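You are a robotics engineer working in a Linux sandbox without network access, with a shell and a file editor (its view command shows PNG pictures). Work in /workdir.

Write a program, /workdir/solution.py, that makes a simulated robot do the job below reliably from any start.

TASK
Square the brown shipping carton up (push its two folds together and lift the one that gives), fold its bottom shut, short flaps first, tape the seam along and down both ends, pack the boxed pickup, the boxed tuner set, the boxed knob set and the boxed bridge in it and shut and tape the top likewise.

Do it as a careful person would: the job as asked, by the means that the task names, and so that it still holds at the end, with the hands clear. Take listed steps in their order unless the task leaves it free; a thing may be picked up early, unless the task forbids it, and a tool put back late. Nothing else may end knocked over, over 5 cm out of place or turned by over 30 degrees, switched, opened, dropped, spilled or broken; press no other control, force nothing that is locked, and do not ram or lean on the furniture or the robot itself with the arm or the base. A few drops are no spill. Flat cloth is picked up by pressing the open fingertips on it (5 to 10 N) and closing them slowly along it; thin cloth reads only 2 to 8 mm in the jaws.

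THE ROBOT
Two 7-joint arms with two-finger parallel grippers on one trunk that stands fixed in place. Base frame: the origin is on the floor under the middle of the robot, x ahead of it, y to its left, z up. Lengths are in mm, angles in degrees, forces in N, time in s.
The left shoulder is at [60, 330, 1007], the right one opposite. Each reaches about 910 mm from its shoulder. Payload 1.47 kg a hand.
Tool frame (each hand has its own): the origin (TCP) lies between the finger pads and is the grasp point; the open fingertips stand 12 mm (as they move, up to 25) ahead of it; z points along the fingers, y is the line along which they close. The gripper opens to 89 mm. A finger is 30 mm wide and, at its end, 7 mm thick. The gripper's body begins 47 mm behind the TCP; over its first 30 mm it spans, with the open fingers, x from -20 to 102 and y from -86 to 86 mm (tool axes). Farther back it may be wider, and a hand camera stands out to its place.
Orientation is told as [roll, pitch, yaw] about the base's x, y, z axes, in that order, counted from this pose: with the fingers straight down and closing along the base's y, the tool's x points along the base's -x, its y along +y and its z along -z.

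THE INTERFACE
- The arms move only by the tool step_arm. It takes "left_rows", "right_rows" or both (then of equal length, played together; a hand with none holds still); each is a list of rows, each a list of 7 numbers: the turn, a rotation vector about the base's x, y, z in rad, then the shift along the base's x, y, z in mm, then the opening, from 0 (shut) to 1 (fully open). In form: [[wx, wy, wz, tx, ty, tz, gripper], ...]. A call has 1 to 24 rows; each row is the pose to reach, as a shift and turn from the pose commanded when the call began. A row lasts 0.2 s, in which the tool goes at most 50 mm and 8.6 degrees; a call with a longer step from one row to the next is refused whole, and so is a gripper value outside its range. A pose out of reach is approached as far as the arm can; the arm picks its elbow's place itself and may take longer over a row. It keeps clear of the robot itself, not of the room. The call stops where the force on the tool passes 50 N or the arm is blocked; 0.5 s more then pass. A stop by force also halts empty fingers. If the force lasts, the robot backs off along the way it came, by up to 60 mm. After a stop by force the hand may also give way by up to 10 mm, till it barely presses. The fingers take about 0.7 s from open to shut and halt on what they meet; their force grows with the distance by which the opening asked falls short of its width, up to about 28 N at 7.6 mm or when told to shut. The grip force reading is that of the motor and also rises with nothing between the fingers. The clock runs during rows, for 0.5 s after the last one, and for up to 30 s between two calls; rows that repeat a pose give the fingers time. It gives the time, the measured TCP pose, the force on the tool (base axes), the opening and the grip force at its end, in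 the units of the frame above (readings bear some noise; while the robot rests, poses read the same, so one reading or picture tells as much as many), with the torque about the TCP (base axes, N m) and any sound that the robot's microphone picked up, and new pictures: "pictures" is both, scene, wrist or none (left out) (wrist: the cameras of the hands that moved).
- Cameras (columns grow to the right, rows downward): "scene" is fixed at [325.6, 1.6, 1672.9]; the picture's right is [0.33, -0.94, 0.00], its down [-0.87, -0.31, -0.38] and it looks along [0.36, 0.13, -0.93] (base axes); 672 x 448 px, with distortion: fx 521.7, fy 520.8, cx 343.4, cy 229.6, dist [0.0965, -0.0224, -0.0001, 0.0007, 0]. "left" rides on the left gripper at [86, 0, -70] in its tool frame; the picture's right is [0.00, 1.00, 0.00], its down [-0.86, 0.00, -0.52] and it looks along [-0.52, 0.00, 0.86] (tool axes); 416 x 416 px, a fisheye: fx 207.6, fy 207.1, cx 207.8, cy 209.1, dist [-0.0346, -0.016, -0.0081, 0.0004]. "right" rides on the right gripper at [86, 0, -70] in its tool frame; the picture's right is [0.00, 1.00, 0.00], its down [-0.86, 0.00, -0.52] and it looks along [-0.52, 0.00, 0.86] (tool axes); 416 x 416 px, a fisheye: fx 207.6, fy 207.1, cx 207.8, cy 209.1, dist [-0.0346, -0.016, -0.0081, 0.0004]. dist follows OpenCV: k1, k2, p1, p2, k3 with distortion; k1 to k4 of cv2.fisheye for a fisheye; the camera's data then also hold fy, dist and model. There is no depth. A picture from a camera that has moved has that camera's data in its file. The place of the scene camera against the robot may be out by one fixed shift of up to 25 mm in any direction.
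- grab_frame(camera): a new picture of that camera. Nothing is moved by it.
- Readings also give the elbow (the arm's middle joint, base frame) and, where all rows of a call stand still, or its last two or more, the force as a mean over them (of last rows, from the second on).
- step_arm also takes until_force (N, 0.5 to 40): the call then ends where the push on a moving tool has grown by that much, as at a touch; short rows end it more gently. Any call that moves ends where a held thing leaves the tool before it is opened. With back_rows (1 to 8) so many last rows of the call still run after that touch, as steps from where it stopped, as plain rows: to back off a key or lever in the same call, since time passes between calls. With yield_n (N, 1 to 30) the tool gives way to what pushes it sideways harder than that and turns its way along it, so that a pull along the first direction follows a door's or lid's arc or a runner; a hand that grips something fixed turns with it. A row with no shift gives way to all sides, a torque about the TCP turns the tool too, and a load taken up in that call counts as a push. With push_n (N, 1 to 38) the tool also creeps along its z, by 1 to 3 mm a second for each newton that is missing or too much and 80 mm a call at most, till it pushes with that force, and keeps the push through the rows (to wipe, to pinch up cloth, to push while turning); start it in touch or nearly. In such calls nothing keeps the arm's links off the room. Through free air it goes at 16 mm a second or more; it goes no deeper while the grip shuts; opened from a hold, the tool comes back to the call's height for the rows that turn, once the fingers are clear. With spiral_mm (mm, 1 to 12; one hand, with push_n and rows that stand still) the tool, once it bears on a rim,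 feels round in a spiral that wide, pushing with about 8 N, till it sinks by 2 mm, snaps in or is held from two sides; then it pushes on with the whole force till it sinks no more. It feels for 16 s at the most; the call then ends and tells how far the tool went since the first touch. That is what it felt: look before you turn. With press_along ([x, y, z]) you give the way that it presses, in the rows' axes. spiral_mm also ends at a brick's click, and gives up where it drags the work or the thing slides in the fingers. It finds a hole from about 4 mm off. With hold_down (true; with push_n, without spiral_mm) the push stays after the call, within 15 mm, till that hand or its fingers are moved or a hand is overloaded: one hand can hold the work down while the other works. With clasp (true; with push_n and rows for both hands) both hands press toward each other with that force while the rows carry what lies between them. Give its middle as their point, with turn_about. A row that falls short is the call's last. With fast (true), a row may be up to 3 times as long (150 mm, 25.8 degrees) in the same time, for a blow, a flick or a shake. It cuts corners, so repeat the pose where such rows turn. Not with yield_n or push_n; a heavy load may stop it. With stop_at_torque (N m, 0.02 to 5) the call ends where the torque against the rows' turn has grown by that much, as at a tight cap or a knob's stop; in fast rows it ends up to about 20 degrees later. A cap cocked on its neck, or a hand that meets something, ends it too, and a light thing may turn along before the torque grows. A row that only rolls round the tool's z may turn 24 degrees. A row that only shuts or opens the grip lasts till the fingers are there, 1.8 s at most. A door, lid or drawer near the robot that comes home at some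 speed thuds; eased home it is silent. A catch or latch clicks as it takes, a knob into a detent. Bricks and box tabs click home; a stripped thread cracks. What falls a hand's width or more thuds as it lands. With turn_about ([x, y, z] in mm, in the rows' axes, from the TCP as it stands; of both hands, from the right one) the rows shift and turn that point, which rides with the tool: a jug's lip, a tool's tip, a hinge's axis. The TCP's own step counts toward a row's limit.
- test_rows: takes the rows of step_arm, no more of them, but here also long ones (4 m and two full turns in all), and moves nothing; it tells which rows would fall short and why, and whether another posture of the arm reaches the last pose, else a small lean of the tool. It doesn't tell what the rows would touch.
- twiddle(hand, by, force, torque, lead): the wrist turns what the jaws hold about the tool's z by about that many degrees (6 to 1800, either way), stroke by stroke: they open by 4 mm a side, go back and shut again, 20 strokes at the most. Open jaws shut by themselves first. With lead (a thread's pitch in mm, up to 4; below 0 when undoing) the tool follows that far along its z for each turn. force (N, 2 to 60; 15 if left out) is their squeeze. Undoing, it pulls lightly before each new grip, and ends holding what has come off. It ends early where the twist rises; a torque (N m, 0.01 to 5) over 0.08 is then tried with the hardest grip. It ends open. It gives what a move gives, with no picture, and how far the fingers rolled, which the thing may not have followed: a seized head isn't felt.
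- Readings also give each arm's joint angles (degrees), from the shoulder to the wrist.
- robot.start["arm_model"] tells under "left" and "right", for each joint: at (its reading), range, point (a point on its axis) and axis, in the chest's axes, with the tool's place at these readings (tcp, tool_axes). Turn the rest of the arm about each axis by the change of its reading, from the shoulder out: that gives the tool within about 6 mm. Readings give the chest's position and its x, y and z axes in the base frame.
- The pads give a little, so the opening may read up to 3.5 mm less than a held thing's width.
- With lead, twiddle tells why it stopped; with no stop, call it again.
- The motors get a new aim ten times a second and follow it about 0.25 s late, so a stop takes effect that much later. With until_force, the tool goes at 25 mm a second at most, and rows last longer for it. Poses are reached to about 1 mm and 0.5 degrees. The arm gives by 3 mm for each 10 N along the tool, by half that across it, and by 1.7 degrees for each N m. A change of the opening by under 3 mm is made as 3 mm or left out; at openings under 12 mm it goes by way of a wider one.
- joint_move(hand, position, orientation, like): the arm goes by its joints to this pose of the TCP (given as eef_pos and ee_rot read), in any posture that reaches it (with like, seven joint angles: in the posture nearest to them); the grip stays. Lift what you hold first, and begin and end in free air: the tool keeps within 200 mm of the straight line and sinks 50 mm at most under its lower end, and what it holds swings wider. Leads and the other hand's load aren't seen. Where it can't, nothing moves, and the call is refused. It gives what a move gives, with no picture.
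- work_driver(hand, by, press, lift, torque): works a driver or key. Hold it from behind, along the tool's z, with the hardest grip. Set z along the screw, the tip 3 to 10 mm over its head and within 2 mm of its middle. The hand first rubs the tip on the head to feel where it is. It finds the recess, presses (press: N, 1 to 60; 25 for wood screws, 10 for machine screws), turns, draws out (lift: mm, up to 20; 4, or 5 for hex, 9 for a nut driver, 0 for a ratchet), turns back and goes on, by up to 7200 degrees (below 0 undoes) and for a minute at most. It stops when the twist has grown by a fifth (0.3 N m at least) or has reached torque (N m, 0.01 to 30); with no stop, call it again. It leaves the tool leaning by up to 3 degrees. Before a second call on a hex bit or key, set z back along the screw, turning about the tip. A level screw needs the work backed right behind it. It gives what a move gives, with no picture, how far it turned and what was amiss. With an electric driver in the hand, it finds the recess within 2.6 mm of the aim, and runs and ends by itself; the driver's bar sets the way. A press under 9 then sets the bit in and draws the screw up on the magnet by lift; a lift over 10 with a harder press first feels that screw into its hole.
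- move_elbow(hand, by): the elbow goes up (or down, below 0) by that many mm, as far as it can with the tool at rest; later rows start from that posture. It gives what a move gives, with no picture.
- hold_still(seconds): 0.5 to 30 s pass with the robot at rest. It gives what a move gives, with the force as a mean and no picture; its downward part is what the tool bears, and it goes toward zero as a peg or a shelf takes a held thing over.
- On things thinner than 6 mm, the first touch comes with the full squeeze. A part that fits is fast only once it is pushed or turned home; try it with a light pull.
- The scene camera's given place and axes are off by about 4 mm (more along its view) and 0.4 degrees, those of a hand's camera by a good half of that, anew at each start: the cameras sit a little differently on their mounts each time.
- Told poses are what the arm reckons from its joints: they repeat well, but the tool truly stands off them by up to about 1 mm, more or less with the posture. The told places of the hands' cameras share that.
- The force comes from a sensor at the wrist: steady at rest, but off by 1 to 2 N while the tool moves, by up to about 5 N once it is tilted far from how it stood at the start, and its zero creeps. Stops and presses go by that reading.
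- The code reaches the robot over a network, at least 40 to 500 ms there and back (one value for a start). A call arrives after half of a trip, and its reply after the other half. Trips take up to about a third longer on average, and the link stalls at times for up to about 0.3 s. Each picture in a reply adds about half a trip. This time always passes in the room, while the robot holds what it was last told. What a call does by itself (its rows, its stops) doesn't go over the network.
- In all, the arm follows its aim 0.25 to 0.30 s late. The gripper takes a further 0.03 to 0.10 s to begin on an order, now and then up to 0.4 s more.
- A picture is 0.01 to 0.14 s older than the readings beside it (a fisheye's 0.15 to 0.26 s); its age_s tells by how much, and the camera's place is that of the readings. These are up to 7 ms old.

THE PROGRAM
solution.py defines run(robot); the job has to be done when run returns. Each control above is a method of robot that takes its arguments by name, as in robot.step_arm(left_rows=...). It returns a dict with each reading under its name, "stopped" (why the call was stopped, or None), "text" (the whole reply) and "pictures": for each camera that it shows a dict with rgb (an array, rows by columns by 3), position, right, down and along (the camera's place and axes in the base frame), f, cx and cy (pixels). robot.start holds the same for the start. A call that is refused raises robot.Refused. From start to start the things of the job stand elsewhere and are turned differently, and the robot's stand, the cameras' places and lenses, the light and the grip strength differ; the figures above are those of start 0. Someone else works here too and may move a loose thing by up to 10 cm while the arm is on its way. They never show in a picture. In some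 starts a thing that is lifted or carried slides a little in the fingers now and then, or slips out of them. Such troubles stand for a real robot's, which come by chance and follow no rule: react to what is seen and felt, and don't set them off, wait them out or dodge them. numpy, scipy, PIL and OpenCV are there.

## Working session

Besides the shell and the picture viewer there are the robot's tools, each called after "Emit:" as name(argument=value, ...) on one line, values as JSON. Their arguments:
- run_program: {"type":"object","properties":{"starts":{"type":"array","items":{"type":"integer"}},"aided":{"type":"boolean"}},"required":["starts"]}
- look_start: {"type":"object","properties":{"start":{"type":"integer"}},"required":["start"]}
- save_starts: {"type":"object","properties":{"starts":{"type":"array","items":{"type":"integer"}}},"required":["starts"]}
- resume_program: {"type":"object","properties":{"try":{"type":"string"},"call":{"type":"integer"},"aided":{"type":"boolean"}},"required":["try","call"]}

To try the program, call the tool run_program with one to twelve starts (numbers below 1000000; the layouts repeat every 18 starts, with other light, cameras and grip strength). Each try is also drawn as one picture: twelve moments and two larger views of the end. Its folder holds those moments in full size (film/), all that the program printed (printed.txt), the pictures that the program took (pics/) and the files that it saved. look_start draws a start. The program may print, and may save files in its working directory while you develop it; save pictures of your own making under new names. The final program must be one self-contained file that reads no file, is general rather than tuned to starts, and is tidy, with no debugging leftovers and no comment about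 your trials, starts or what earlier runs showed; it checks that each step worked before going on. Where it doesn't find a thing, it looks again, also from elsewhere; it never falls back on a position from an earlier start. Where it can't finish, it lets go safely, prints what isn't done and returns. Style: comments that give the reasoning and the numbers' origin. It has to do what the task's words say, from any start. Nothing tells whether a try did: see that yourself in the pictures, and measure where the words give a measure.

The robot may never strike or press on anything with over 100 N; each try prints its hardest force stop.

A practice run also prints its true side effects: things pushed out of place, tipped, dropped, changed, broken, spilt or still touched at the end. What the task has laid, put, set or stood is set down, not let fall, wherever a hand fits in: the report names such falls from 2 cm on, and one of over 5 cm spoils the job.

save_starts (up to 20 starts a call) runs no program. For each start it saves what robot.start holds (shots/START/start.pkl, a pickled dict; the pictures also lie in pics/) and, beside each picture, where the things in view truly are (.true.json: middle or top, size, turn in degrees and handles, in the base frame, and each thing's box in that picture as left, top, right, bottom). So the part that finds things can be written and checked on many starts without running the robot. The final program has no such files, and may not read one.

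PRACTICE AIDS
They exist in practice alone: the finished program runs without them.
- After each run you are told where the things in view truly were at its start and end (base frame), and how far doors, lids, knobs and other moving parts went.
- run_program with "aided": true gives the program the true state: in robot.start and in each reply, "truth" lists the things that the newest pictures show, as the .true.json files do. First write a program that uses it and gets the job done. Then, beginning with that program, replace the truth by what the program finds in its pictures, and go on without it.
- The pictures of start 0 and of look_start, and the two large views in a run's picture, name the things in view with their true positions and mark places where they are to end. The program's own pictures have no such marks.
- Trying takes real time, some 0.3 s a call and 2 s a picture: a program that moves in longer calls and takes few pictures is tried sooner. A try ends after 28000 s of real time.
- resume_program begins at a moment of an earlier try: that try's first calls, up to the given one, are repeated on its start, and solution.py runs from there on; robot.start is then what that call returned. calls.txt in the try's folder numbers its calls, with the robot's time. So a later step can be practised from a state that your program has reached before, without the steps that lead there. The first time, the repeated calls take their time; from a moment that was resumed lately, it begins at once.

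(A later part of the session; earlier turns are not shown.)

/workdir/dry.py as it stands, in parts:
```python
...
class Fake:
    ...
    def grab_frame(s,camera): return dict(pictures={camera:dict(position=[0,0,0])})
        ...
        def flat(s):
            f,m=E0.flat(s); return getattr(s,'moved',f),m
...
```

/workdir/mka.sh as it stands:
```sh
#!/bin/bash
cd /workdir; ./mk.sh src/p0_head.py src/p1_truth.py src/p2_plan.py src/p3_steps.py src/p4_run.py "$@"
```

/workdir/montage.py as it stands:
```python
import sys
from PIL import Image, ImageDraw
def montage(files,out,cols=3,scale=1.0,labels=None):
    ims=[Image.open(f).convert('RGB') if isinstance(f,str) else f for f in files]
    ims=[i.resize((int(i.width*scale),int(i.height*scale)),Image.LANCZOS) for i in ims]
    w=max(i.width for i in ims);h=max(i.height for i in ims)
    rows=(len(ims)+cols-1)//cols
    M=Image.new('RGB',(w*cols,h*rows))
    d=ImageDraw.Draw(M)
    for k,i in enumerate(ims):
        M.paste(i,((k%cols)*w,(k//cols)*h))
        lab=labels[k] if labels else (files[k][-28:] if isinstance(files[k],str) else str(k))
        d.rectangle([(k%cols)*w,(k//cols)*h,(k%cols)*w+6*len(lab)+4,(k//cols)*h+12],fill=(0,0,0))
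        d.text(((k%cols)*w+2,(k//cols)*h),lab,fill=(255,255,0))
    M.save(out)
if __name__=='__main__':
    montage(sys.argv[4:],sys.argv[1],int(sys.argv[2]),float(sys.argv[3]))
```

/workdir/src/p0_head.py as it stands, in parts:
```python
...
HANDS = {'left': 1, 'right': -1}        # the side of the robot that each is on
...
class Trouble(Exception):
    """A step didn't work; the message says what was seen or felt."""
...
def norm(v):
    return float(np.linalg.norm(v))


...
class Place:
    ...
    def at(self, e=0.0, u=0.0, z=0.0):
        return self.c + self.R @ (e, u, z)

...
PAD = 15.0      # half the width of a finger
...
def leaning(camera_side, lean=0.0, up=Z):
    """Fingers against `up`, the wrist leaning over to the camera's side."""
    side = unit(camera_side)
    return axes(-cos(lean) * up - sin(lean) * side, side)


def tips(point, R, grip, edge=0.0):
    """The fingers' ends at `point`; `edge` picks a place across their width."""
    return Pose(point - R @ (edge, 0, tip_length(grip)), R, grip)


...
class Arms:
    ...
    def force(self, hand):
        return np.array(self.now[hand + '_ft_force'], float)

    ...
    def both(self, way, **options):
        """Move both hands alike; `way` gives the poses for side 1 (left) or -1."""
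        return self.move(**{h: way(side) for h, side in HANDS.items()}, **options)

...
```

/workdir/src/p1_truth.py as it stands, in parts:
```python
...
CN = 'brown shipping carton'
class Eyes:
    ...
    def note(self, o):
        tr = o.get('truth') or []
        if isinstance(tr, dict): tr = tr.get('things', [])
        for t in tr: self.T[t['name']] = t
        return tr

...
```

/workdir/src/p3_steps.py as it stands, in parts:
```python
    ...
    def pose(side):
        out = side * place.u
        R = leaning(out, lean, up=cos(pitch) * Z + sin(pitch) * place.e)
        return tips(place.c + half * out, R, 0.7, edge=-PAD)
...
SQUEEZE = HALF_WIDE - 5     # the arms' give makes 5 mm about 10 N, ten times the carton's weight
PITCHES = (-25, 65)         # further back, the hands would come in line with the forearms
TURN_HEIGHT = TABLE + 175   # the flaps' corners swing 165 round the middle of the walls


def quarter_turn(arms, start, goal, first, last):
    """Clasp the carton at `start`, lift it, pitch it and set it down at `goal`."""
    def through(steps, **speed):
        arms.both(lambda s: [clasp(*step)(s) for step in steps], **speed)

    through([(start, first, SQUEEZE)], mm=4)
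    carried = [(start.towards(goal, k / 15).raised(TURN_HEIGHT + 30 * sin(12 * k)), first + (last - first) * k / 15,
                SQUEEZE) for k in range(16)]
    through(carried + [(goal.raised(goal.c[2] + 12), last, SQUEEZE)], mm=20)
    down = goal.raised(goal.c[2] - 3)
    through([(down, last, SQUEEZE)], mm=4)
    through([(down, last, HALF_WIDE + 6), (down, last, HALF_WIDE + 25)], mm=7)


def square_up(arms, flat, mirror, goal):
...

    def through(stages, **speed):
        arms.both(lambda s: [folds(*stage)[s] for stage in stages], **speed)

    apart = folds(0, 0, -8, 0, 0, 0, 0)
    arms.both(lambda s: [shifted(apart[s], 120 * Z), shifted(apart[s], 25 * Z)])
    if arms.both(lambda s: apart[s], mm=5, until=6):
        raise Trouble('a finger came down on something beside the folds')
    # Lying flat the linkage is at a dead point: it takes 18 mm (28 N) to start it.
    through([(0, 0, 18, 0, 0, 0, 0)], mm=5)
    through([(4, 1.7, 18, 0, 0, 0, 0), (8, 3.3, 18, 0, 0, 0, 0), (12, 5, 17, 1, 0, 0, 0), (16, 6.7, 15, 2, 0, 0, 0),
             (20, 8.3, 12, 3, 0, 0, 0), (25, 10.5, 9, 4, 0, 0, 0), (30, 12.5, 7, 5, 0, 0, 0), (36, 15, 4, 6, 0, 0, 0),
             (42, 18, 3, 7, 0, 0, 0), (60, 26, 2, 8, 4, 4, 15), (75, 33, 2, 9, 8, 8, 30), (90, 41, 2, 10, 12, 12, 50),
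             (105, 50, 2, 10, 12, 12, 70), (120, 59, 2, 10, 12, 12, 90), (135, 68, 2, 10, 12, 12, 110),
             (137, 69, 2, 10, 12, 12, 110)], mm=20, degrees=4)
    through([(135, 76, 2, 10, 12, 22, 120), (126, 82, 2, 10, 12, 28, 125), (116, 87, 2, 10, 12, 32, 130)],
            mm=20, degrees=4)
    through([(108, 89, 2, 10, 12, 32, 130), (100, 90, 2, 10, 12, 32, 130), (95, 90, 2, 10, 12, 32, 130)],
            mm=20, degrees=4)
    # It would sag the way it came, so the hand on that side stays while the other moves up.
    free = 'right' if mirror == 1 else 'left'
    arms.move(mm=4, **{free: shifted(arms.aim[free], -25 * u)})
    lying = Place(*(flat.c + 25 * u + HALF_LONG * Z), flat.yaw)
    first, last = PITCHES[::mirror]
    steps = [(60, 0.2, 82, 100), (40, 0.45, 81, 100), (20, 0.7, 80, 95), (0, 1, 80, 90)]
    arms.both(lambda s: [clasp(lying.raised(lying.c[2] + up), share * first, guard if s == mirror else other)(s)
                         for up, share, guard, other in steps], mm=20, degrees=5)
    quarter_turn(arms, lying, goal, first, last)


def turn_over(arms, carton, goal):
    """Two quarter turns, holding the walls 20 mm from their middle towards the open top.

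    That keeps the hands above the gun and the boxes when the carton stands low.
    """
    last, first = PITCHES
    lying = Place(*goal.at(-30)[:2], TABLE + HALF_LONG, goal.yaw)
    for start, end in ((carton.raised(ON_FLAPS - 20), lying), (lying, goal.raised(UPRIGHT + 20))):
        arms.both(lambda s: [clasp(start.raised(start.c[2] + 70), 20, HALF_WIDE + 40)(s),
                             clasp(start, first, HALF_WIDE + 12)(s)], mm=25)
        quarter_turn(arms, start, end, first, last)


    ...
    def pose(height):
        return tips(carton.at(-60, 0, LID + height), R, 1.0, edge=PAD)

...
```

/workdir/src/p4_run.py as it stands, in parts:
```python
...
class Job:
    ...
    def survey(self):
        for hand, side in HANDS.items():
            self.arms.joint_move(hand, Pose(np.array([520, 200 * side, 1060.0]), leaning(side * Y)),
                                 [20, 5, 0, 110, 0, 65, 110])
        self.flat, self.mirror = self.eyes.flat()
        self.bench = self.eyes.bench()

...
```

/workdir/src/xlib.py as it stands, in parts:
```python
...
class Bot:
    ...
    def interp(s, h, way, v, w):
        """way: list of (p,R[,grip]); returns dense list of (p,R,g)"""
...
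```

```bash
cd /workdir; python3 - <<'E'
s=open('src/p3_steps.py').read()
s=s.replace("""PITCHES = (-25, 65)         # further back, the hands would come in line with the forearms
""","")
s=s.replace("def quarter_turn(",'''def pitches(x):
    """A quarter turn's two pitches for a carton this far ahead.

    Pitched back too far, a hand comes in line with its forearm, where the wrist
    is singular; pitched forward too far, it is out of reach.
    """
    back = float(np.interp(x, [400, 560], [-8, -48]))
    return back, back + 90


def quarter_turn(''')
s=s.replace("first, last = PITCHES[::mirror]","first, last = pitches((goal if mirror == 1 else lying).c[0])[::mirror]")
s=s.replace("last, first = PITCHES","last, first = pitches(goal.c[0])")
open('src/p3_steps.py','w').write(s)
E
./mka.sh; python3 dry.py 13 0 16 | grep '!'
```

```text
built
    ! turn_over:673 r 33 j4 0 27 [47, -5, -7, 148, 82, 15, 53]
    ! quarter_turn:610 r 30 j5 0 28 [29, -1, 2, 136, 145, 11, -30]
    ! turn_over:673 r 41 j4 0 25 [23, 2, 3, 140, 86, 19, 33]
    ! look:986 r 44 j4 0 31 [25, -6, 1, 137, 57, 16, 61]
    ! slide_flat:569 l stretch 637
    ! quarter_turn:610 l 45 j5 0 27 [21, 8, 16, 126, 130, 12, -20]
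    ! turn_over:673 l 52 j4 0 27 [14, 12, 18, 129, 96, 16, 15]
    ! look:986 l 55 j4 0 33 [17, 4, 16, 126, 79, 14, 33]
    ! pack:1055 l stretch 653
    ! pack:1055 l -2 j4 1 7 [26, 59, 15, 23, -10, 97, 14]
    ! set_box:952 l stretch 651
    ! set_box:952 l -2 j4 5 18 [36, 60, 15, 23, -13, 98, -143]
    ! set_box:953 l stretch 649
    ! set_box:953 l -2 j4 1 1 [36, 60, 14, 23, -13, 98, -143]
```

Emit:
run_program(starts=[13], aided=true)

```text
start 13: the program ran to its end; ended at 24 s after 14 calls; force stops 1, the hardest at 52 N; side effects: none; picture: runs/033_start13/film.png
truly, at the start (base frame, mm): boxed pickup middle [668.0, 209.0, 758.0], turned -90.0 degrees; brown shipping carton inside top [437.0, 99.0, 818.0], turned -95.0 degrees; boxed tuner set middle [670.0, 69.0, 757.0], turned -102.0 degrees; boxed knob set middle [658.0, -58.0, 755.0], turned 115.0 degrees; boxed bridge middle [736.0, -169.0, 754.0], turned 46.0 degrees; brown shipping carton left wall middle [484.0, 125.0, 748.0], turned to 2.0 degrees (shut 90.0, open 0.0); brown shipping carton left bottom flap middle [400.0, 133.0, 748.0], turned to 0.0 degrees (shut 90.0, open 0.0); brown shipping carton left top flap middle [569.0, 118.0, 748.0], turned to 0.0 degrees (shut 90.0, open 0.0); brown shipping carton back wall middle [469.0, -54.0, 751.0], turned to 178.0 degrees (shut 90.0, open 0.0); brown shipping carton front bottom flap middle [393.0, 103.0, 742.0], turned to 0.0 degrees (shut 90.0, open 0.0); brown shipping carton back bottom flap middle [381.0, -47.0, 751.0], turned to 0.0 degrees (shut 90.0, open 0.0); wound copper coil middle [605.0, 400.0, 746.0], turned -90.0 degrees; brown shipping carton front top flap middle [570.0, 88.0, 742.0], turned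 to 0.0 degrees (shut 90.0, open 0.0); brown shipping carton back top flap middle [558.0, -61.0, 751.0], turned to 0.0 degrees (shut 90.0, open 0.0); red tape gun middle [544.0, -301.0, 769.0], turned -1.0 degrees; flat ceramic magnet middle [655.0, 400.0, 743.0], turned -90.0 degrees
truly, at the end (base frame, mm): brown shipping carton middle [491.0, 126.0, 742.0], turned -95.0 degrees; boxed pickup middle [668.0, 209.0, 758.0], turned -90.0 degrees; brown shipping carton inside top [447.0, 130.0, 818.0], turned -95.0 degrees; boxed tuner set middle [670.0, 69.0, 757.0], turned -102.0 degrees; boxed knob set middle [658.0, -58.0, 755.0], turned 115.0 degrees; boxed bridge middle [736.0, -169.0, 754.0], turned 46.0 degrees; brown shipping carton right wall middle [475.0, -49.0, 770.0], turned to 21.9 degrees (shut 90.0, open 0.0); brown shipping carton left wall middle [494.0, 162.0, 774.0], turned to 21.9 degrees (shut 90.0, open 0.0); brown shipping carton back wall middle [478.0, -13.0, 802.0], turned to 158.1 degrees (shut 90.0, open 0.0); brown shipping carton right bottom flap middle [390.0, -41.0, 770.0], turned to 0.2 degrees (shut 90.0, open 0.0); brown shipping carton left bottom flap middle [410.0, 169.0, 773.0], turned to 0.2 degrees (shut 90.0, open 0.0); brown shipping carton right top flap middle [560.0, -57.0, 770.0], turned to 0.3 degrees (shut 90.0, open 0.0); brown shipping carton left top flap middle [579.0, 154.0, 773.0], turned to 0.2 degrees (shut 90.0, open 0.0); brown shipping carton back bottom flap middle [390.0, -5.0, 802.0], turned to 0.1 degrees (shut 90.0, open 0.0); brown shipping carton back top flap middle [567.0, -21.0, 802.0], turned to 0.0 degrees (shut 90.0, open 0.0); brown shipping carton front bottom flap middle [403.0, 134.0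, 742.0], turned to 0.5 degrees (shut 90.0, open 0.0)
truly, parts that move: brown shipping carton left wall turns from 90 (shut) to 0 (open) degrees: 2 at the start, 2 to 21.9 on the way, 21.9 at the end; brown shipping carton left bottom flap turns from 90 (shut) to 0 (open) degrees: 0 at the start, 0 to 0.2 on the way, 0.2 at the end; brown shipping carton left top flap turns from 90 (shut) to 0 (open) degrees: 0 at the start, 0 to 0.2 on the way, 0.2 at the end; brown shipping carton back wall turns from 90 (shut) to 0 (open) degrees: 178 at the start, 158.1 to 178 on the way, 158.1 at the end; brown shipping carton front bottom flap turns from 90 (shut) to 0 (open) degrees: 0 at the start, 0 to 0.5 on the way, 0.5 at the end; brown shipping carton back bottom flap turns from 90 (shut) to 0 (open) degrees: 0 at the start, 0 to 0.1 on the way, 0.1 at the end; brown shipping carton front top flap turns from 90 (shut) to 0 (open) degrees: 0 at the start, 0 to 0.9 on the way, 0.9 at the end; brown shipping carton back top flap turns from 90 (shut) to 0 (open) degrees: 0 at the start, 0 to 0 on the way, 0 at the end
== survey 0.0
== set_up 11.5
flat (475, 20) turned -5 -> (475, 20) turned -5
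flat (475, 20) turned -5 site (450, 80) turned -5
TROUBLE stopped in row 14 (left hand): the force on the tool passed its limit at 52 N (the readings are from after the stop); the commanded pose is now the measured one 23.3
leftW=22
```

```bash
cd /workdir; cat runs/033_start13/moves.txt; cat runs/020_start13/printed.txt | cut -c1-200 | head -20; python3 montage.py tmp/m.png 3 0.8 runs/033_start13/pics/00[0-9]_{left,right}.png $(ls runs/033_start13/pics/*scene.png | tail -1); ls runs/033_start13/pics
```

```text
13.8 set_up:997 |l 484 129 941 F -0.2 -0.1 -0.1 w89/0 q 34 1 -9 120 0 58 110 |r 466 -89 940 F -0.6 -0.8 0.0 w89/0 q 38 2 -8 119 1 59 125  
16.4 square_up:640 |l 492 224 790 F 0.3 -0.1 0.3 w62/0 q 26 13 -12 134 5 33 95 |r 459 -182 789 F -0.2 -0.1 -0.2 w62/0 q 32 10 -11 138 4 32 112  
18.1 square_up:641 |l 493 222 765 F -0.2 -0.1 0.1 w62/0 q 26 17 -12 134 7 29 94 |r 459 -182 764 F -0.1 -0.1 0.2 w62/0 q 31 14 -10 138 6 28 111  
19.9 square_up:644 |l 492 214 765 F 0.6 28.0 4.9 w62/1 q 28 17 -12 134 5 30 97 |r 460 -173 764 F -3.7 -29.1 7.6 w63/2 q 33 16 -11 136 4 30 113  
23.3 square_up:645 |l 494 241 870 F -0.5 -1.4 1.3 w62/0 q 24 3 -14 131 8 46 89 |r 462 -141 840 F -1.8 2.5 1.4 w62/0 q 33 6 -9 134 9 40 111  stopped in row 14 (left hand): the force on the tool passed its limit at 52
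[4]  t=15.9    l 490.1 197.7 954.9 | 0 -12 -95 | F -0.5 5.6 2.1 | w 61.9  r 475.8 21.1 887.1 | 0 -11 85 | F -0.4 -5.6 -2.6 | w 61.9
      leftW=135 root[485.0, 141.0, 839.0] yaw-96.0 tilt69
[5]  t=18.0    l 486.1 150.9 968.8 | 0 -12 -95 | F -0.4 1.0 3.4 | w 61.9  r 470.8 -36.1 815.6 | 0 -32 85 | F 0.2 -1.7 -0.3 | w 61.9
      leftW=115.3
[6]  t=19.7    l 485.1 139.3 970.3 | 0 -12 -95 | F -1.4 0.6 5.2 | w 62.3  r 469.0 -53.4 767.7 | 0 -32 85 | F -0.4 -0.1 -0.6 | w 61.9
      leftW=99 root[483.0, 116.0, 848.0] yaw-95.0 tilt88
[7]  t=21.8    r 467.5 -78.5 768.0 | 0 -32 85 | F -0.4 0.2 -0.5 | w 61.9
      leftW=87.7 root[483.0, 116.0, 848.0] yaw-95.0 tilt88
[8]  t=25.7    l 479.0 150.2 855.0 | 51 -24 -121 | F -0.3 -0.1 0.5 | w 61.9  r 461.7 -68.8 854.9 | -50 -24 112 | F -0.6 -0.2 -0.4 | w 61.9
      q 62 -1 -45 149 122 31 -28 | 24 2 8 143 162 21 -48 |
      leftW=83.1 root[491.0, 120.0, 848.0] yaw-95.0 tilt83
[9]  t=27.4    l 479.9 147.0 855.4 | 51 -24 -120 | F 1.7 5.2 1.5 | w 62.3  r 462.2 -56.5 853.9 | -50 -24 111 | F -2.0 -7.1 1.2 | w 62.6
      q 62 -1 -45 149 124 30 -28 | 25 4 9 142 165 19 -50 |
      leftW=87.2 root[492.0, 120.0, 848.0] yaw-96.0 tilt87
[10]  t=31.9    l 488.4 93.7 919.2 | -50 -24 -68 | F 1.1 7.1 0.3 | w 61.9  r 472.1 -110.2 918.3 | 50 -24 59 | F -1.7 -7.0 -0.2 | w 62.3
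      q 37 38 -38 88 54 109 92 | 20 25 -15 102 47 94 99 |
      leftW=88.7 root[479.0, 68.0, 903.0] yaw177.0 tilt89
[11]  t=33.2    l 488.9 93.1 879.3 | -51 -24 -68 | F 0.8 7.0 5.0 | w 62.6  r 472.8 -111.0 877.9 | 51 -24 59 | F -1.6 -7.9 3.3 | w 62.3
      q 36 42 -36 89 55 106 89 | 19 29 -14 103 48 91 95 |
[12]  t=34.3    l 488.8 93.2 873.1 | -51 -24 -68 | F 1.7 7.4 5.4 | w 62.6  r 473.2 -110.8 872.4 | 51 -24 59 | F -1.0 -6.9 4.5 | w 62.6
000_left.json
000_left.png
000_right.json
000_right.png
000_scene.json
000_scene.png
005_left.json
005_left.png
006_right.json
006_right.png
008_left.json
008_left.png
009_right.json
009_right.png
016_left.json
016_left.png
017_right.json
017_right.png
018_scene.json
018_scene.png
```

View /workdir/tmp/m.png

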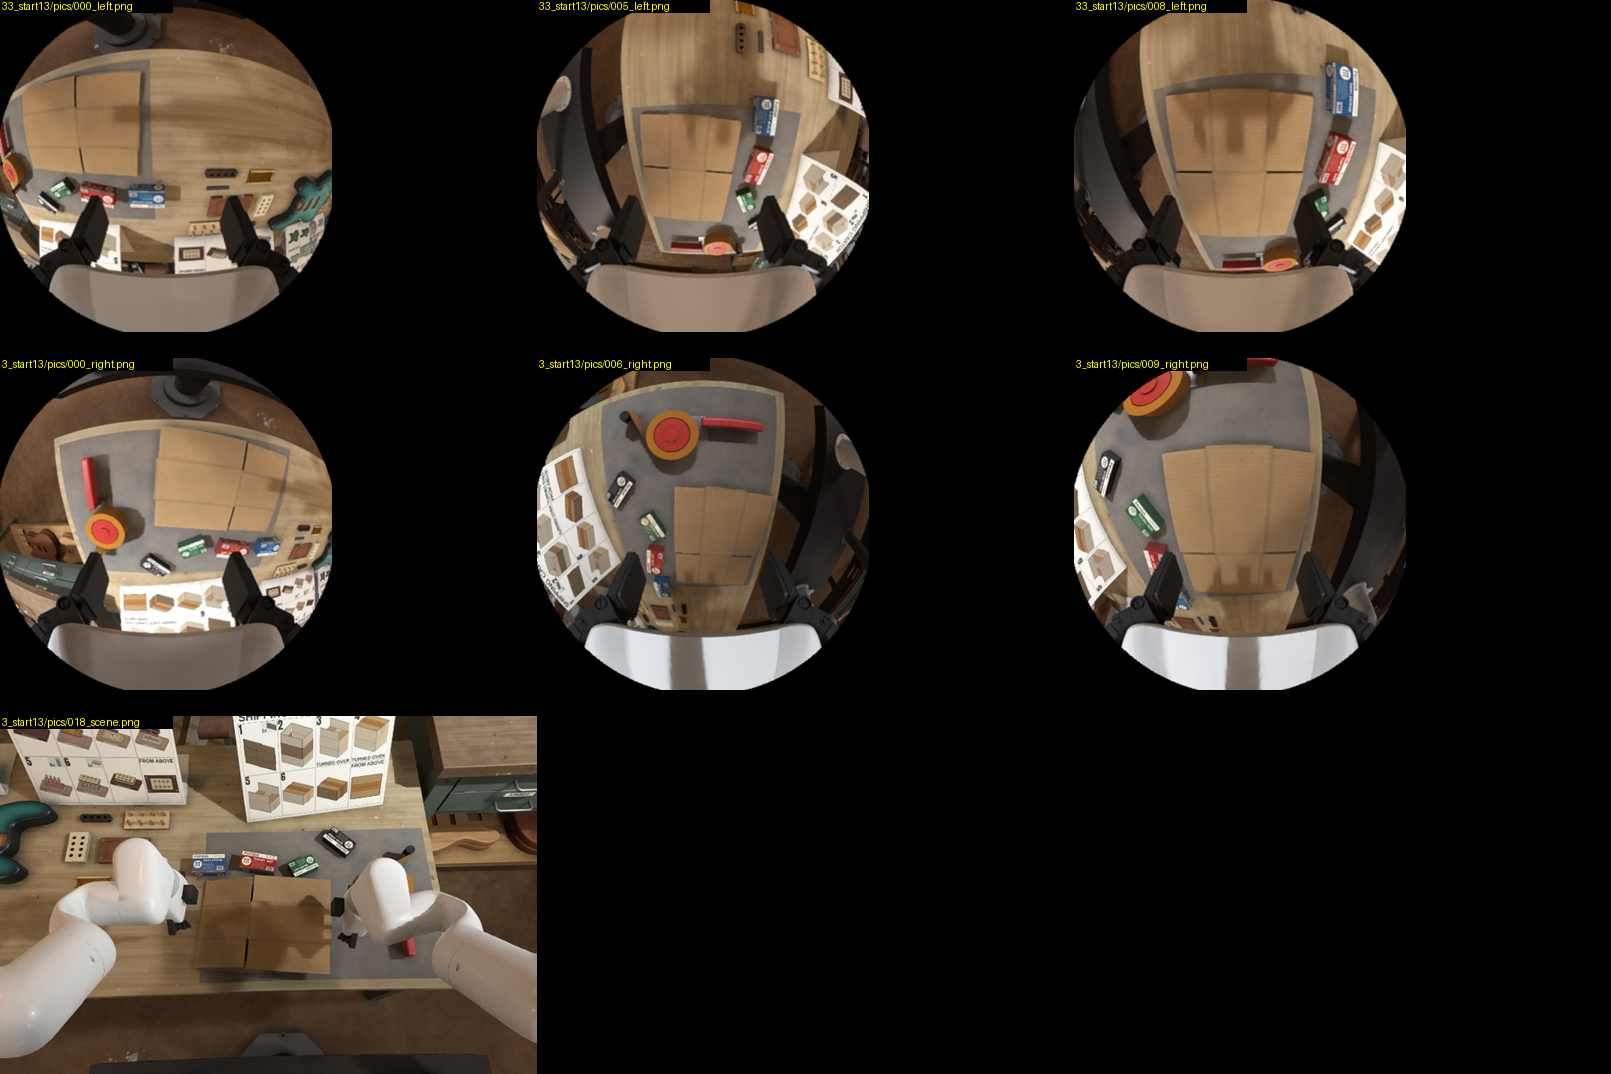

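```bash
cd /workdir; for r in 006 007 008 016; do echo "### $r"; head -22 runs/${r}_start13/printed.txt | sed 's/| w [0-9.]*//g; s/root.*//' | cut -c1-170; done; sed -n '/^def run/,$p' runs/008_start13/solution.py | head -24
```

```text
### 006
[2]  t=8.5  
     l [492.6, 234.7, 890.1] [0.0, 0.0, -94.6] F [-0.2, -0.2, -0.2] T [0.03, -0.04, 0.0] w 61.9 0.0
     r [458.5, -189.1, 889.2] [0.2, 0.0, 85.3] F [0.1, -0.3, 0.3] T [0.05, 0.02, 0.01] w 61.9 0.1
      backB=0 backT=0 backW=178 in[437.0, 99.0, 818.0] leftB=0 leftT=0 leftW=2 rightB=-0 rightT=-0 rightW=2 
[51.4, 0.8, -39.1, 129.7, 0.6, 49.7, 97.3] [25.5, -2.9, -6.0, 133.9, -0.3, 49.2, 114.3]
[3]  t=10.0  
     l [492.5, 235.2, 774.8] [0.0, 0.0, -94.7] F [-0.1, -0.3, 0.3] T [0.04, -0.02, 0.01] w 61.9 0.1
     r [458.5, -189.2, 774.4] [0.2, -0.1, 85.4] F [-0.4, -0.5, 0.1] T [0.06, -0.04, 0.0] w 61.9 0.0
[4]  t=11.6 STOP:stopped in row 1 (left hand): the force on the tool changed by as much as was asked; the commanded pose now lies on the row's line, as far along as the t
     l [493.1, 235.2, 761.3] [0.0, 0.0, -94.7] F [-0.6, 0.5, 1.3] T [0.0, -0.07, 0.02] w 61.9 0.2
time: 11.6
left_eef_pos: [493.1, 235.2, 761.3]
left_ee_rot: [0.0, 0.0, -94.7]
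left_ft_force: [-0.6, 0.5, 1.3]
left_ft_torque: [0.0, -0.07, 0.02]
left_grip_width: 61.9
left_grip_force: 0.2
left_joint a
[5]  t=13.1 STOP:stopped in row 1 (right hand): the force on the tool changed by as much as was asked; the commanded pose now lies on the row's line, as far along as the 
     r [458.4, -189.1, 760.9] [0.1, -0.1, 85.4] F [-0.2, -0.2, 0.7] T [-0.01, -0.06, 0.0] w 61.9 0.8
[6]  t=13.9  
     l [492.8, 234.9, 764.5] [0.0, 0.0, -94.7] F [0.1, 0.0, -0.1] T [0.01, 0.02, 0.0] w 61.9 0.1
### 007
[1]  t=19.0    l 491.6 220.0 764.5 | 0 0 -95 | F -0.1 2.9 0.2   r 460.1 -168.1 763.7 | 0 0 85 | F -0.4 -3.7 0.5 
[2]  t=20.6    l 491.4 220.3 764.3 | 0 0 -95 | F 0.1 3.1 0.1   r 459.7 -167.5 771.4 | 0 0 85 | F -0.1 -3.4 -0.5 
      backB=0 backT=0 backW=178 frontB=0 frontT=0 in[437.0, 106.0, 821.0] leftB=0 leftT=0 leftW=2 rightB=-0 rightT=-0 rightW=2
[3]  t=22.4    l 491.4 220.4 764.3 | 0 0 -95 | F 0.2 3.3 0.2   r 459.9 -166.7 783.9 | 0 0 85 | F 0.0 -3.6 -0.4 
      backB=0 backT=0 backW=178 frontB=0 frontT=0 in[438.0, 109.0, 824.0] leftB=0 leftT=0 leftW=2 rightB=-0 rightT=-0 rightW=2
[4]  t=24.1    l 491.8 222.4 764.2 | 0 0 -95 | F 0.2 6.8 0.2   r 460.0 -161.4 814.6 | 0 0 85 | F -0.3 -7.6 0.6 
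      backB=0 backT=0 backW=178 frontB=0 frontT=0 in[438.0, 118.0, 832.0] leftB=0 leftT=0 leftW=2 rightB=-0 rightT=-0 rightW=2
   SHORT left 9.0 0.6 ["left joints allow a turn about the tool's z of: [320.0, -120.0]", "right joints allow a turn about the tool's z of: [50.0, -290.0]"]
   SHORT right 10.1 0.8 ["left joints allow a turn about the tool's z of: [320.0, -120.0]", "right joints allow a turn about the tool's z of: [50.0, -290.0]"]
[5]  t=25.8    l 492.2 227.9 764.2 | -0 1 -95 | F 0.9 14.7 1.0   r 462.0 -149.0 849.4 | 0 1 85 | F -1.4 -17.1 3.8 
      backB=0 backT=0 backW=178 frontB=0 frontT=0 in[440.0, 133.0, 841.0] leftB=0 leftT=0 leftW=2 rightB=-0 rightT=-0 rightW=2
[6]  t=27.5    l 493.5 240.8 764.1 | -0 2 -94 | F 3.0 33.7 2.4   r 467.9 -126.1 881.9 | 0 1 86 | F -4.1 -42.0 14.4 
      backB=0 backT=0 backW=178 frontB=0 frontT=0 in[443.0, 155.0, 849.0] leftB=0 leftT=0 leftW=2 rightB=-0 rightT=-0 rightW=2
[7]  t=28.7 STOP:stopped in row 3 (right hand): the force on the tool passed its limit at 52 N (the reading   l 494.0 244.4 764.2 | -0 2 -94 | F 0.2 1.3 0.1   r 469.7 -12
      backB=0 backT=0 backW=178 frontB=0 frontT=0 in[444.0, 160.0, 850.0] leftB=0 leftT=0 leftW=2 rightB=-0 rightT=-0 rightW=2
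### 008
[1]  t=19.4    l 491.6 218.5 764.4 | -0 0 -95 | F -0.2 10.1 1.5   r 460.0 -169.0 763.7 | 0 0 85 | F -1.5 -10.6 2.7 
      backB=0 backT=0 backW=178 frontB=0 in[437.0, 103.0, 819.0] leftB=0 leftT=0 leftW=2 rightB=-0 rightT=-0 rightW=2 
[2]  t=20.5    l 491.4 218.4 764.8 | -0 1 -95 | F 1.2 15.7 2.2   r 460.2 -168.8 763.5 | 0 1 85 | F -1.3 -15.8 3.5 
      backB=0 backT=0 backW=178 frontB=0 in[437.0, 103.0, 819.0] leftB=0 leftT=0 leftW=2 rightB=-0 rightT=-0 rightW=2 
[3]  t=21.6    l 491.5 218.3 765.1 | -0 1 -94 | F 0.9 21.4 3.5   r 460.3 -168.7 763.4 | 0 1 85 | F -1.8 -22.3 5.5 
      backB=0 backT=0 backW=178 frontB=0 in[437.0, 103.0, 819.0] leftB=0 leftT=0 leftW=2 rightB=-0 rightT=-0 rightW=2 
[4]  t=22.7    l 491.6 218.2 764.8 | -0 1 -94 | F 0.8 27.3 4.6   r 460.4 -168.6 763.5 | 1 1 85 | F -3.7 -28.8 6.9 
      backB=0 backT=0 backW=178 frontB=0 in[437.0, 103.0, 819.0] leftB=0 leftT=0 leftW=2 rightB=-0 rightT=-0 rightW=2 
[5]  t=23.8    l 491.7 218.1 764.8 | -0 2 -94 | F 0.9 33.3 6.0   r 460.3 -168.5 763.5 | 1 1 85 | F -4.8 -35.3 9.0 
      backB=0 backT=0 backW=178 frontB=0 in[437.0, 103.0, 819.0] leftB=0 leftT=0 leftW=2 rightB=-0 rightT=-0 rightW=2 
[6]  t=24.7    l 491.8 218.1 764.7 | -0 2 -94 | F 1.3 33.3 5.7   r 460.1 -168.5 763.6 | 1 1 85 | F -3.2 -34.7 5.6 
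      backB=0 backT=0 backW=178 frontB=0 in[437.0, 103.0, 818.0] leftB=0 leftT=0 leftW=2 rightB=-0 rightT=-0 rightW=2 
[7]  t=25.8    l 491.9 218.2 764.7 | -0 2 -95 | F 1.0 33.3 5.9   r 459.9 -168.3 763.8 | 1 2 85 | F -2.2 -33.5 0.3 
      backB=0 backT=0 backW=178 frontB=0 in[437.0, 103.0, 818.0] leftB=0 leftT=0 leftW=2 rightB=-0 rightT=-0 rightW=2 
[8]  t=27.1    l 491.9 218.2 764.7 | -0 2 -95 | F 1.3 33.5 5.8   r 459.5 -168.0 768.7 | 1 2 85 | F -2.8 -33.6 1.0 
      backB=0 backT=0 backW=176.1 frontB=0 in[437.0, 103.0, 818.0] leftB=0 leftT=0 leftW=3.9 rightB=-0 rightT=-0 rightW=3.9 
[9]  t=28.9    l 491.9 218.2 764.7 | -0 2 -95 | F 1.5 33.2 5.7   r 459.9 -166.9 780.4 | 1 2 85 | F -1.8 -32.4 2.6 
      backB=0 backT=0 backW=171.6 frontB=0 in[437.0, 103.0, 818.0] leftB=0 leftT=0 leftW=8.4 rightB=-0 rightT=-0 rightW=8.4 
### 016
[2]  t=8.9    l 491.8 223.3 764.3 | -0 0 -94 | F -0.1 -0.2 0.2   r 458.9 -182.2 764.1 | 0 0 86 | F -0.6 -0.2 0.2 
[3]  t=10.7    l 490.7 214.3 764.6 | -0 1 -94 | F 1.2 27.5 4.8   r 460.8 -172.8 764.3 | 1 1 85 | F -2.9 -28.7 7.7 
[4]  t=13.2    l 489.8 206.9 821.8 | -0 0 -95 | F -0.2 5.0 0.4   r 461.2 -163.5 817.7 | 0 0 85 | F -0.5 -5.8 -0.3 
      leftW=38.8 
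[5]  t=15.1    l 491.3 214.7 889.1 | -0 -12 -95 | F -0.2 3.1 0.6   r 467.1 -84.5 864.1 | 0 -12 85 | F -1.1 -3.3 1.0 
      leftW=88.4 
[6]  t=17.0    l 485.0 140.5 946.7 | -0 -12 -94 | F 0.0 4.6 2.0   r 470.6 -40.1 888.1 | 0 -12 85 | F -0.7 -4.5 -0.7 
      leftW=135 
[7]  t=17.9    l 485.8 137.7 950.2 | -0 -12 -95 | F 0.0 11.5 4.3   r 471.0 -40.3 886.1 | 0 -12 85 | F -1.0 -11.6 -4.1 
      leftW=135 
[8]  t=19.4    l 483.0 113.7 959.3 | 0 -12 -95 | F -1.2 2.6 5.1   r 467.0 -84.4 846.9 | -0 -24 85 | F -0.4 -1.3 0.5 
      leftW=121.2
[9]  t=20.7    l 480.9 86.3 967.0 | 0 -10 -95 | F -1.2 2.0 7.9   r 465.2 -105.6 795.0 | 0 -30 85 | F -0.4 -2.6 0.5 
      leftW=110.5
[10]  t=22.5    l 480.5 78.5 968.4 | 0 -10 -95 | F -1.5 1.6 9.5   r 466.8 -112.5 765.9 | 0 -30 86 | F -6.5 -2.7 25.8 
      leftW=102.7 
[11]  t=24.5    l 483.5 126.3 960.0 | 0 -10 -95 | F -0.3 -0.2 0.4   r 466.5 -123.1 765.7 | -0 -31 86 | F 1.3 7.9 14.5 
      leftW=83.8 rightB=0.1 
def run(robot):
    b = Bot(robot)
    u = unit(A(0.08, 0.997, 0)); v = np.cross(u, Z)
    RL, RR = tool(u, 0), tool(-u, 0)
    b.nosync = True
    for d in (6, 4, 4, 4, 4):
        b.go(right=[(b.cmd['right'][0] + d * u, RR)], left=[(b.cmd['left'][0] - d * u, RL)], v=2, pictures='scene'); b.carton()
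    for d in (2, 3, 5, 10):
        b.go(right=[(b.cmd['right'][0] + d * Z, RR)], left=[(None, None)], v=2, pictures='scene'); b.carton()
    b.pic('left'); b.pic('right')
```

```bash
cd /workdir; cat > src/h1.py <<'E'


def run(robot):
    job = Job(robot); arms, eyes = job.arms, job.eyes
    job.survey(); flat = job.flat
    def P(s, half, z, lean): return tips(flat.at(0, s * half, z), leaning(s * flat.u, lean), .7, -PAD)
    arms.both(lambda s: [P(s, 188, 120, 0), P(s, 188, 10, 0)])
    for z, lean in ((2, 0), (3.5, 0), (5, 0), (3.5, 5), (4.5, 7), (2, 3), (0.7, 0), (2, -4)):
        arms.both(lambda s: P(s, 186, z, lean), mm=6)
        arms.both(lambda s: P(s, 176, z, lean), mm=4)
        out = []
        for pre in (8, 12, 16, 20, 25):
            arms.both(lambda s: P(s, 180 - pre, z + 7, lean), mm=4)
            eyes.note(robot.grab_frame(camera='left')); a = eyes.T[CN + ' left wall']['now']
            F = [arms.force(h) for h in HANDS]
            out.append('%.0fN z%.1f a=%.1f' % ((F[0] - F[1]) @ flat.u / 2, F[0][2] + F[1][2], a))
            if a > 4: break
        arms.both(lambda s: [P(s, 177, z + 7, lean), P(s, 177, z, lean), P(s, 186, z, lean)], mm=4)
        eyes.note(robot.grab_frame(camera='left'))
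        print(z, lean, ' | '.join(out), 'rest', eyes.T[CN + ' left wall']['now'])
E
./mka.sh src/h1.py
```

```text
built
```

Emit:
run_program(starts=[13], aided=true)

```text
start 13: the program ran to its end; ended at 88 s after 97 calls; force stops 0; side effects: none; picture: runs/034_start13/film.png
truly, at the start (base frame, mm): boxed pickup middle [668.0, 209.0, 758.0], turned -90.0 degrees; brown shipping carton inside top [437.0, 99.0, 818.0], turned -95.0 degrees; boxed tuner set middle [670.0, 69.0, 757.0], turned -102.0 degrees; boxed knob set middle [658.0, -58.0, 755.0], turned 115.0 degrees; boxed bridge middle [736.0, -169.0, 754.0], turned 46.0 degrees; brown shipping carton left wall middle [484.0, 125.0, 748.0], turned to 2.0 degrees (shut 90.0, open 0.0); brown shipping carton left bottom flap middle [400.0, 133.0, 748.0], turned to 0.0 degrees (shut 90.0, open 0.0); brown shipping carton left top flap middle [569.0, 118.0, 748.0], turned to 0.0 degrees (shut 90.0, open 0.0); brown shipping carton back wall middle [469.0, -54.0, 751.0], turned to 178.0 degrees (shut 90.0, open 0.0); brown shipping carton front bottom flap middle [393.0, 103.0, 742.0], turned to 0.0 degrees (shut 90.0, open 0.0); brown shipping carton back bottom flap middle [381.0, -47.0, 751.0], turned to 0.0 degrees (shut 90.0, open 0.0); wound copper coil middle [605.0, 400.0, 746.0], turned -90.0 degrees; brown shipping carton front top flap middle [570.0, 88.0, 742.0], turned to 0.0 degrees (shut 90.0, open 0.0); brown shipping carton back top flap middle [558.0, -61.0, 751.0], turned to 0.0 degrees (shut 90.0, open 0.0); red tape gun middle [544.0, -301.0, 769.0], turned -1.0 degrees; flat ceramic magnet middle [655.0, 400.0, 743.0], turned -90.0 degrees
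truly, at the end (base frame, mm): brown shipping carton middle [482.0, 95.0, 742.0], turned -95.0 degrees; boxed pickup middle [668.0, 209.0, 758.0], turned -90.0 degrees; brown shipping carton inside top [437.0, 99.0, 818.0], turned -95.0 degrees; boxed tuner set middle [670.0, 69.0, 757.0], turned -102.0 degrees; boxed knob set middle [658.0, -58.0, 755.0], turned 115.0 degrees; boxed bridge middle [736.0, -169.0, 754.0], turned 46.0 degrees; brown shipping carton left wall middle [484.0, 125.0, 748.0], turned to 2.0 degrees (shut 90.0, open 0.0); brown shipping carton right wall middle [467.0, -85.0, 744.0], turned to 2.0 degrees (shut 90.0, open 0.0); brown shipping carton back wall middle [469.0, -54.0, 751.0], turned to 178.0 degrees (shut 90.0, open 0.0); brown shipping carton left bottom flap middle [400.0, 132.0, 748.0], turned to 0.0 degrees (shut 90.0, open 0.0); brown shipping carton right bottom flap middle [382.0, -77.0, 744.0], turned to -0.0 degrees (shut 90.0, open 0.0); brown shipping carton left top flap middle [569.0, 118.0, 748.0], turned to -0.1 degrees (shut 90.0, open 0.0); brown shipping carton right top flap middle [551.0, -91.0, 745.0], turned to 0.4 degrees (shut 90.0, open 0.0); brown shipping carton back bottom flap middle [381.0, -47.0, 751.0], turned to 0.0 degrees (shut 90.0, open 0.0); brown shipping carton back top flap middle [558.0, -62.0, 751.0], turned to -0.0 degrees (shut 90.0, open 0.0); brown shipping carton front bottom flap middle [393.0, 102.0, 742.0], turned to 0.0 degrees (shut 90.0, open 0.0)
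truly, parts that move: brown shipping carton left wall turns from 90 (shut) to 0 (open) degrees: 2 at the start, 2 to 4.3 on the way, 2 at the end; brown shipping carton left bottom flap turns from 90 (shut) to 0 (open) degrees: 0 at the start, 0 to 0 on the way, 0 at the end; brown shipping carton left top flap turns from 90 (shut) to 0 (open) degrees: 0 at the start, -0.1 to 0 on the way, -0.1 at the end; brown shipping carton back wall turns from 90 (shut) to 0 (open) degrees: 178 at the start, 175.7 to 178 on the way, 178 at the end; brown shipping carton front bottom flap turns from 90 (shut) to 0 (open) degrees: 0 at the start, 0 to 0 on the way, 0 at the end; brown shipping carton back bottom flap turns from 90 (shut) to 0 (open) degrees: 0 at the start, 0 to 0 on the way, 0 at the end; brown shipping carton front top flap turns from 90 (shut) to 0 (open) degrees: 0 at the start, 0 to 0.5 on the way, 0.5 at the end; brown shipping carton back top flap turns from 90 (shut) to 0 (open) degrees: 0 at the start, 0 to 0 on the way, -0 at the end
2 0 13N z-0.8 a=2.0 | 19N z-1.2 a=2.0 | 25N z-0.6 a=3.8 | 30N z0.6 a=3.5 | 39N z0.4 a=2.7 rest 2.0
3.5 0 12N z-1.0 a=2.0 | 18N z-0.9 a=2.0 | 24N z-0.3 a=4.1 rest 2.0
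5 0 13N z-0.7 a=2.0 | 18N z-0.7 a=2.0 | 25N z0.6 a=4.1 rest 2.0
3.5 5 12N z-1.1 a=2.0 | 19N z-1.0 a=2.0 | 25N z-0.9 a=2.0 | 31N z-0.9 a=2.0 | 39N z-0.5 a=3.0 rest 2.0
4.5 7 13N z-1.3 a=2.0 | 18N z-1.1 a=2.0 | 24N z-1.4 a=2.0 | 31N z-1.0 a=2.0 | 38N z0.2 a=3.6 rest 2.0
2 3 12N z-1.1 a=2.0 | 19N z-1.2 a=2.0 | 25N z-0.2 a=4.1 rest 2.0
0.7 0 13N z-0.5 a=2.0 | 19N z-0.8 a=2.0 | 25N z-0.1 a=4.1 rest 2.0
2 -4 14N z-0.9 a=2.0 | 19N z-0.9 a=2.0 | 26N z1.0 a=4.3 rest 2.0
```

```bash
cd /workdir; python3 - <<'E'
s=open('src/p3_steps.py').read()
a=s.index("    # Lying flat the linkage is at a dead point"); b=s.index("             (105, 50, 2")
s=s[:a]+'''    # Lying flat, the linkage is near its dead point. It starts to give, slowly, at
    # about 25 N once the folds are free to rise; 21 mm a side make 33 N.
    through([(0, 0, 21, 0, 0, 0, 0)], mm=5)
    flat_span = norm(arms.pose('left').p - arms.pose('right').p)
    through([(opened, opened * 5 / 12, 21, 0, 0, 0, 0) for opened in (3, 6, 6, 6, 6, 6, 8, 10, 12, 12, 12, 15, 18)])
    for squeeze in (17, 24, 28):
        through([(24, 10, squeeze, 0, 0, 0, 0)] * 4)
        if norm(arms.pose('left').p - arms.pose('right').p) < flat_span - 5:    # 8 mm at 24 degrees
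            break
    else:
        through([(0, 0, 10, 0, 0, 0, 0), (0, 0, -8, 0, 0, 0, 0)], mm=6)
        raise Trouble('the folds did not give')
    through([(30, 12.5, 10, 3, 0, 0, 0), (36, 15, 5, 6, 0, 0, 0),
             (42, 18, 3, 7, 0, 0, 0), (60, 26, 2, 8, 4, 4, 15), (75, 33, 2, 9, 8, 8, 30), (90, 41, 2, 10, 12, 12, 50),
'''+s[b:]
open('src/p3_steps.py','w').write(s)
E
./mka.sh; python3 dry.py 13 | tail -3
```

```text
built
    bridge (736, -169) turned 46 (17, 'right')
    time 448 calls 198
    ! turn_over:682 r 33 j4 0 27 [47, -5, -7, 148, 82, 15, 53]
```

Emit:
run_program(starts=[13], aided=true)

```text
start 13: the program ran to its end; ended at 260 s after 139 calls; force stops 0; side effects: order pickup was dropped, not set down; boxed pickup was let fall 20 cm into its place; picture: runs/035_start13/film.png
truly, at the start (base frame, mm): boxed pickup middle [668.0, 209.0, 758.0], turned -90.0 degrees; brown shipping carton inside top [437.0, 99.0, 818.0], turned -95.0 degrees; boxed tuner set middle [670.0, 69.0, 757.0], turned -102.0 degrees; boxed knob set middle [658.0, -58.0, 755.0], turned 115.0 degrees; boxed bridge middle [736.0, -169.0, 754.0], turned 46.0 degrees; brown shipping carton left wall middle [484.0, 125.0, 748.0], turned to 2.0 degrees (shut 90.0, open 0.0); brown shipping carton left bottom flap middle [400.0, 133.0, 748.0], turned to 0.0 degrees (shut 90.0, open 0.0); brown shipping carton left top flap middle [569.0, 118.0, 748.0], turned to 0.0 degrees (shut 90.0, open 0.0); brown shipping carton back wall middle [469.0, -54.0, 751.0], turned to 178.0 degrees (shut 90.0, open 0.0); brown shipping carton front bottom flap middle [393.0, 103.0, 742.0], turned to 0.0 degrees (shut 90.0, open 0.0); brown shipping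 carton back bottom flap middle [381.0, -47.0, 751.0], turned to 0.0 degrees (shut 90.0, open 0.0); wound copper coil middle [605.0, 400.0, 746.0], turned -90.0 degrees; brown shipping carton front top flap middle [570.0, 88.0, 742.0], turned to 0.0 degrees (shut 90.0, open 0.0); brown shipping carton back top flap middle [558.0, -61.0, 751.0], turned to 0.0 degrees (shut 90.0, open 0.0); red tape gun middle [544.0, -301.0, 769.0], turned -1.0 degrees; flat ceramic magnet middle [655.0, 400.0, 743.0], turned -90.0 degrees
truly, at the end (base frame, mm): brown shipping carton middle [449.0, 157.0, 793.0], turned -5.0 degrees; boxed pickup middle [394.0, 84.0, 765.0], turned 177.0 degrees; brown shipping carton inside top [442.0, 81.0, 748.0], turned -5.0 degrees; boxed tuner set middle [715.0, 135.0, 757.0], turned -103.0 degrees; boxed knob set middle [658.0, -58.0, 755.0], turned 115.0 degrees; boxed bridge middle [736.0, -169.0, 754.0], turned 46.0 degrees; brown shipping carton right wall middle [552.0, 71.0, 792.0], turned to 87.5 degrees (shut 90.0, open 0.0); brown shipping carton right top flap middle [551.0, 71.0, 877.0], turned to 1.2 degrees (shut 90.0, open 0.0); brown shipping carton right bottom flap middle [513.0, 73.0, 746.0], turned to 89.8 degrees (shut 90.0, open 0.0); brown shipping carton back top flap middle [442.0, 4.0, 881.0], turned to -0.2 degrees (shut 90.0, open 0.0); brown shipping carton back bottom flap middle [445.0, 42.0, 742.0], turned to 90.1 degrees (shut 90.0, open 0.0); brown shipping carton front bottom flap middle [445.0, 119.0, 742.0], turned to 89.9 degrees (shut 90.0, open 0.0); brown shipping carton back wall middle [442.0, 4.0, 792.0], turned to 92.5 degrees (shut 90.0, open 0.0); brown shipping carton front top flap middle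 [449.0, 157.0, 881.0], turned to 0.5 degrees (shut 90.0, open 0.0); brown shipping carton left top flap middle [339.0, 90.0, 877.0], turned to 0.0 degrees (shut 90.0, open 0.0); brown shipping carton left bottom flap middle [377.0, 88.0, 746.0], turned to 89.8 degrees (shut 90.0, open 0.0)
truly, parts that move: brown shipping carton left wall turns from 90 (shut) to 0 (open) degrees: 2 at the start, 2 to 135 on the way, 87.5 at the end; brown shipping carton left bottom flap turns from 90 (shut) to 0 (open) degrees: 0 at the start, 0 to 124.6 on the way, 89.8 at the end; brown shipping carton left top flap turns from 90 (shut) to 0 (open) degrees: 0 at the start, 0 to 0 on the way, 0 at the end; brown shipping carton back wall turns from 90 (shut) to 0 (open) degrees: 178 at the start, 45 to 178 on the way, 92.5 at the end; brown shipping carton front bottom flap turns from 90 (shut) to 0 (open) degrees: 0 at the start, -0.1 to 90.3 on the way, 89.9 at the end; brown shipping carton back bottom flap turns from 90 (shut) to 0 (open) degrees: 0 at the start, -0.2 to 90.2 on the way, 90.1 at the end; brown shipping carton front top flap turns from 90 (shut) to 0 (open) degrees: 0 at the start, 0 to 3.8 on the way, 0.5 at the end; brown shipping carton back top flap turns from 90 (shut) to 0 (open) degrees: 0 at the start, -1.5 to 1.1 on the way, -0.2 at the end
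== survey 0.0
== set_up 11.5
flat (475, 20) turned -5 -> (475, 20) turned -5
flat (475, 20) turned -5 site (450, 80) turned -5
== shut 47.2
  CARTON open (449, 79) turned -3 z 866.0 tilt 90 leftW=88
  CARTON short (447, 80) turned -2 z 866.0 tilt 90 leftB=66 leftW=87 rightB=65
== tape 101.3
  CARTON long (447, 81) turned -2 z 866.0 tilt 90 backB=52 frontB=44 frontT=2 leftB=89 leftW=88 rightB=89
  CARTON held (447, 83) turned -2 z 866.0 tilt 90 backB=89 frontB=90 frontT=2 leftB=90 leftW=87 rightB=90
  SEAT [2.3 0.  1.7] 0.2
  SEAT [1.  0.  1.4] -2.6
  CARTON taped (446, 86) turned -1 z 866.0 tilt 90 backB=90 frontB=90 frontT=2 leftB=90 leftW=88 rightB=90
== flip 183.0
== pack 210.8
  CARTON pack (450, 79) turned -5 z 792.0 tilt 90 backB=90 frontB=90 leftB=90 leftW=88 rightB=90
pickup (668, 209) turned -90 (53, 'left')
  CARTON carry (450, 79) turned -5 z 792.0 tilt 90 backB=90 frontB=90 leftB=90 leftW=88 rightB=90
   {'centre': [395.0, 83.0, 964.0], 'yaw': 175.0, 'tilt': 0}
  CARTON pack (446, 80) turned -5 z 793.0 tilt 90 backB=90 frontB=90 leftB=90 leftW=88 rightB=90
tuner set (670, 69) turned -102 (32, 'left')
TROUBLE the jaws did not find the tuner set 259.7
backB=90 frontB=90 leftB=90 leftW=88 rightB=90
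```

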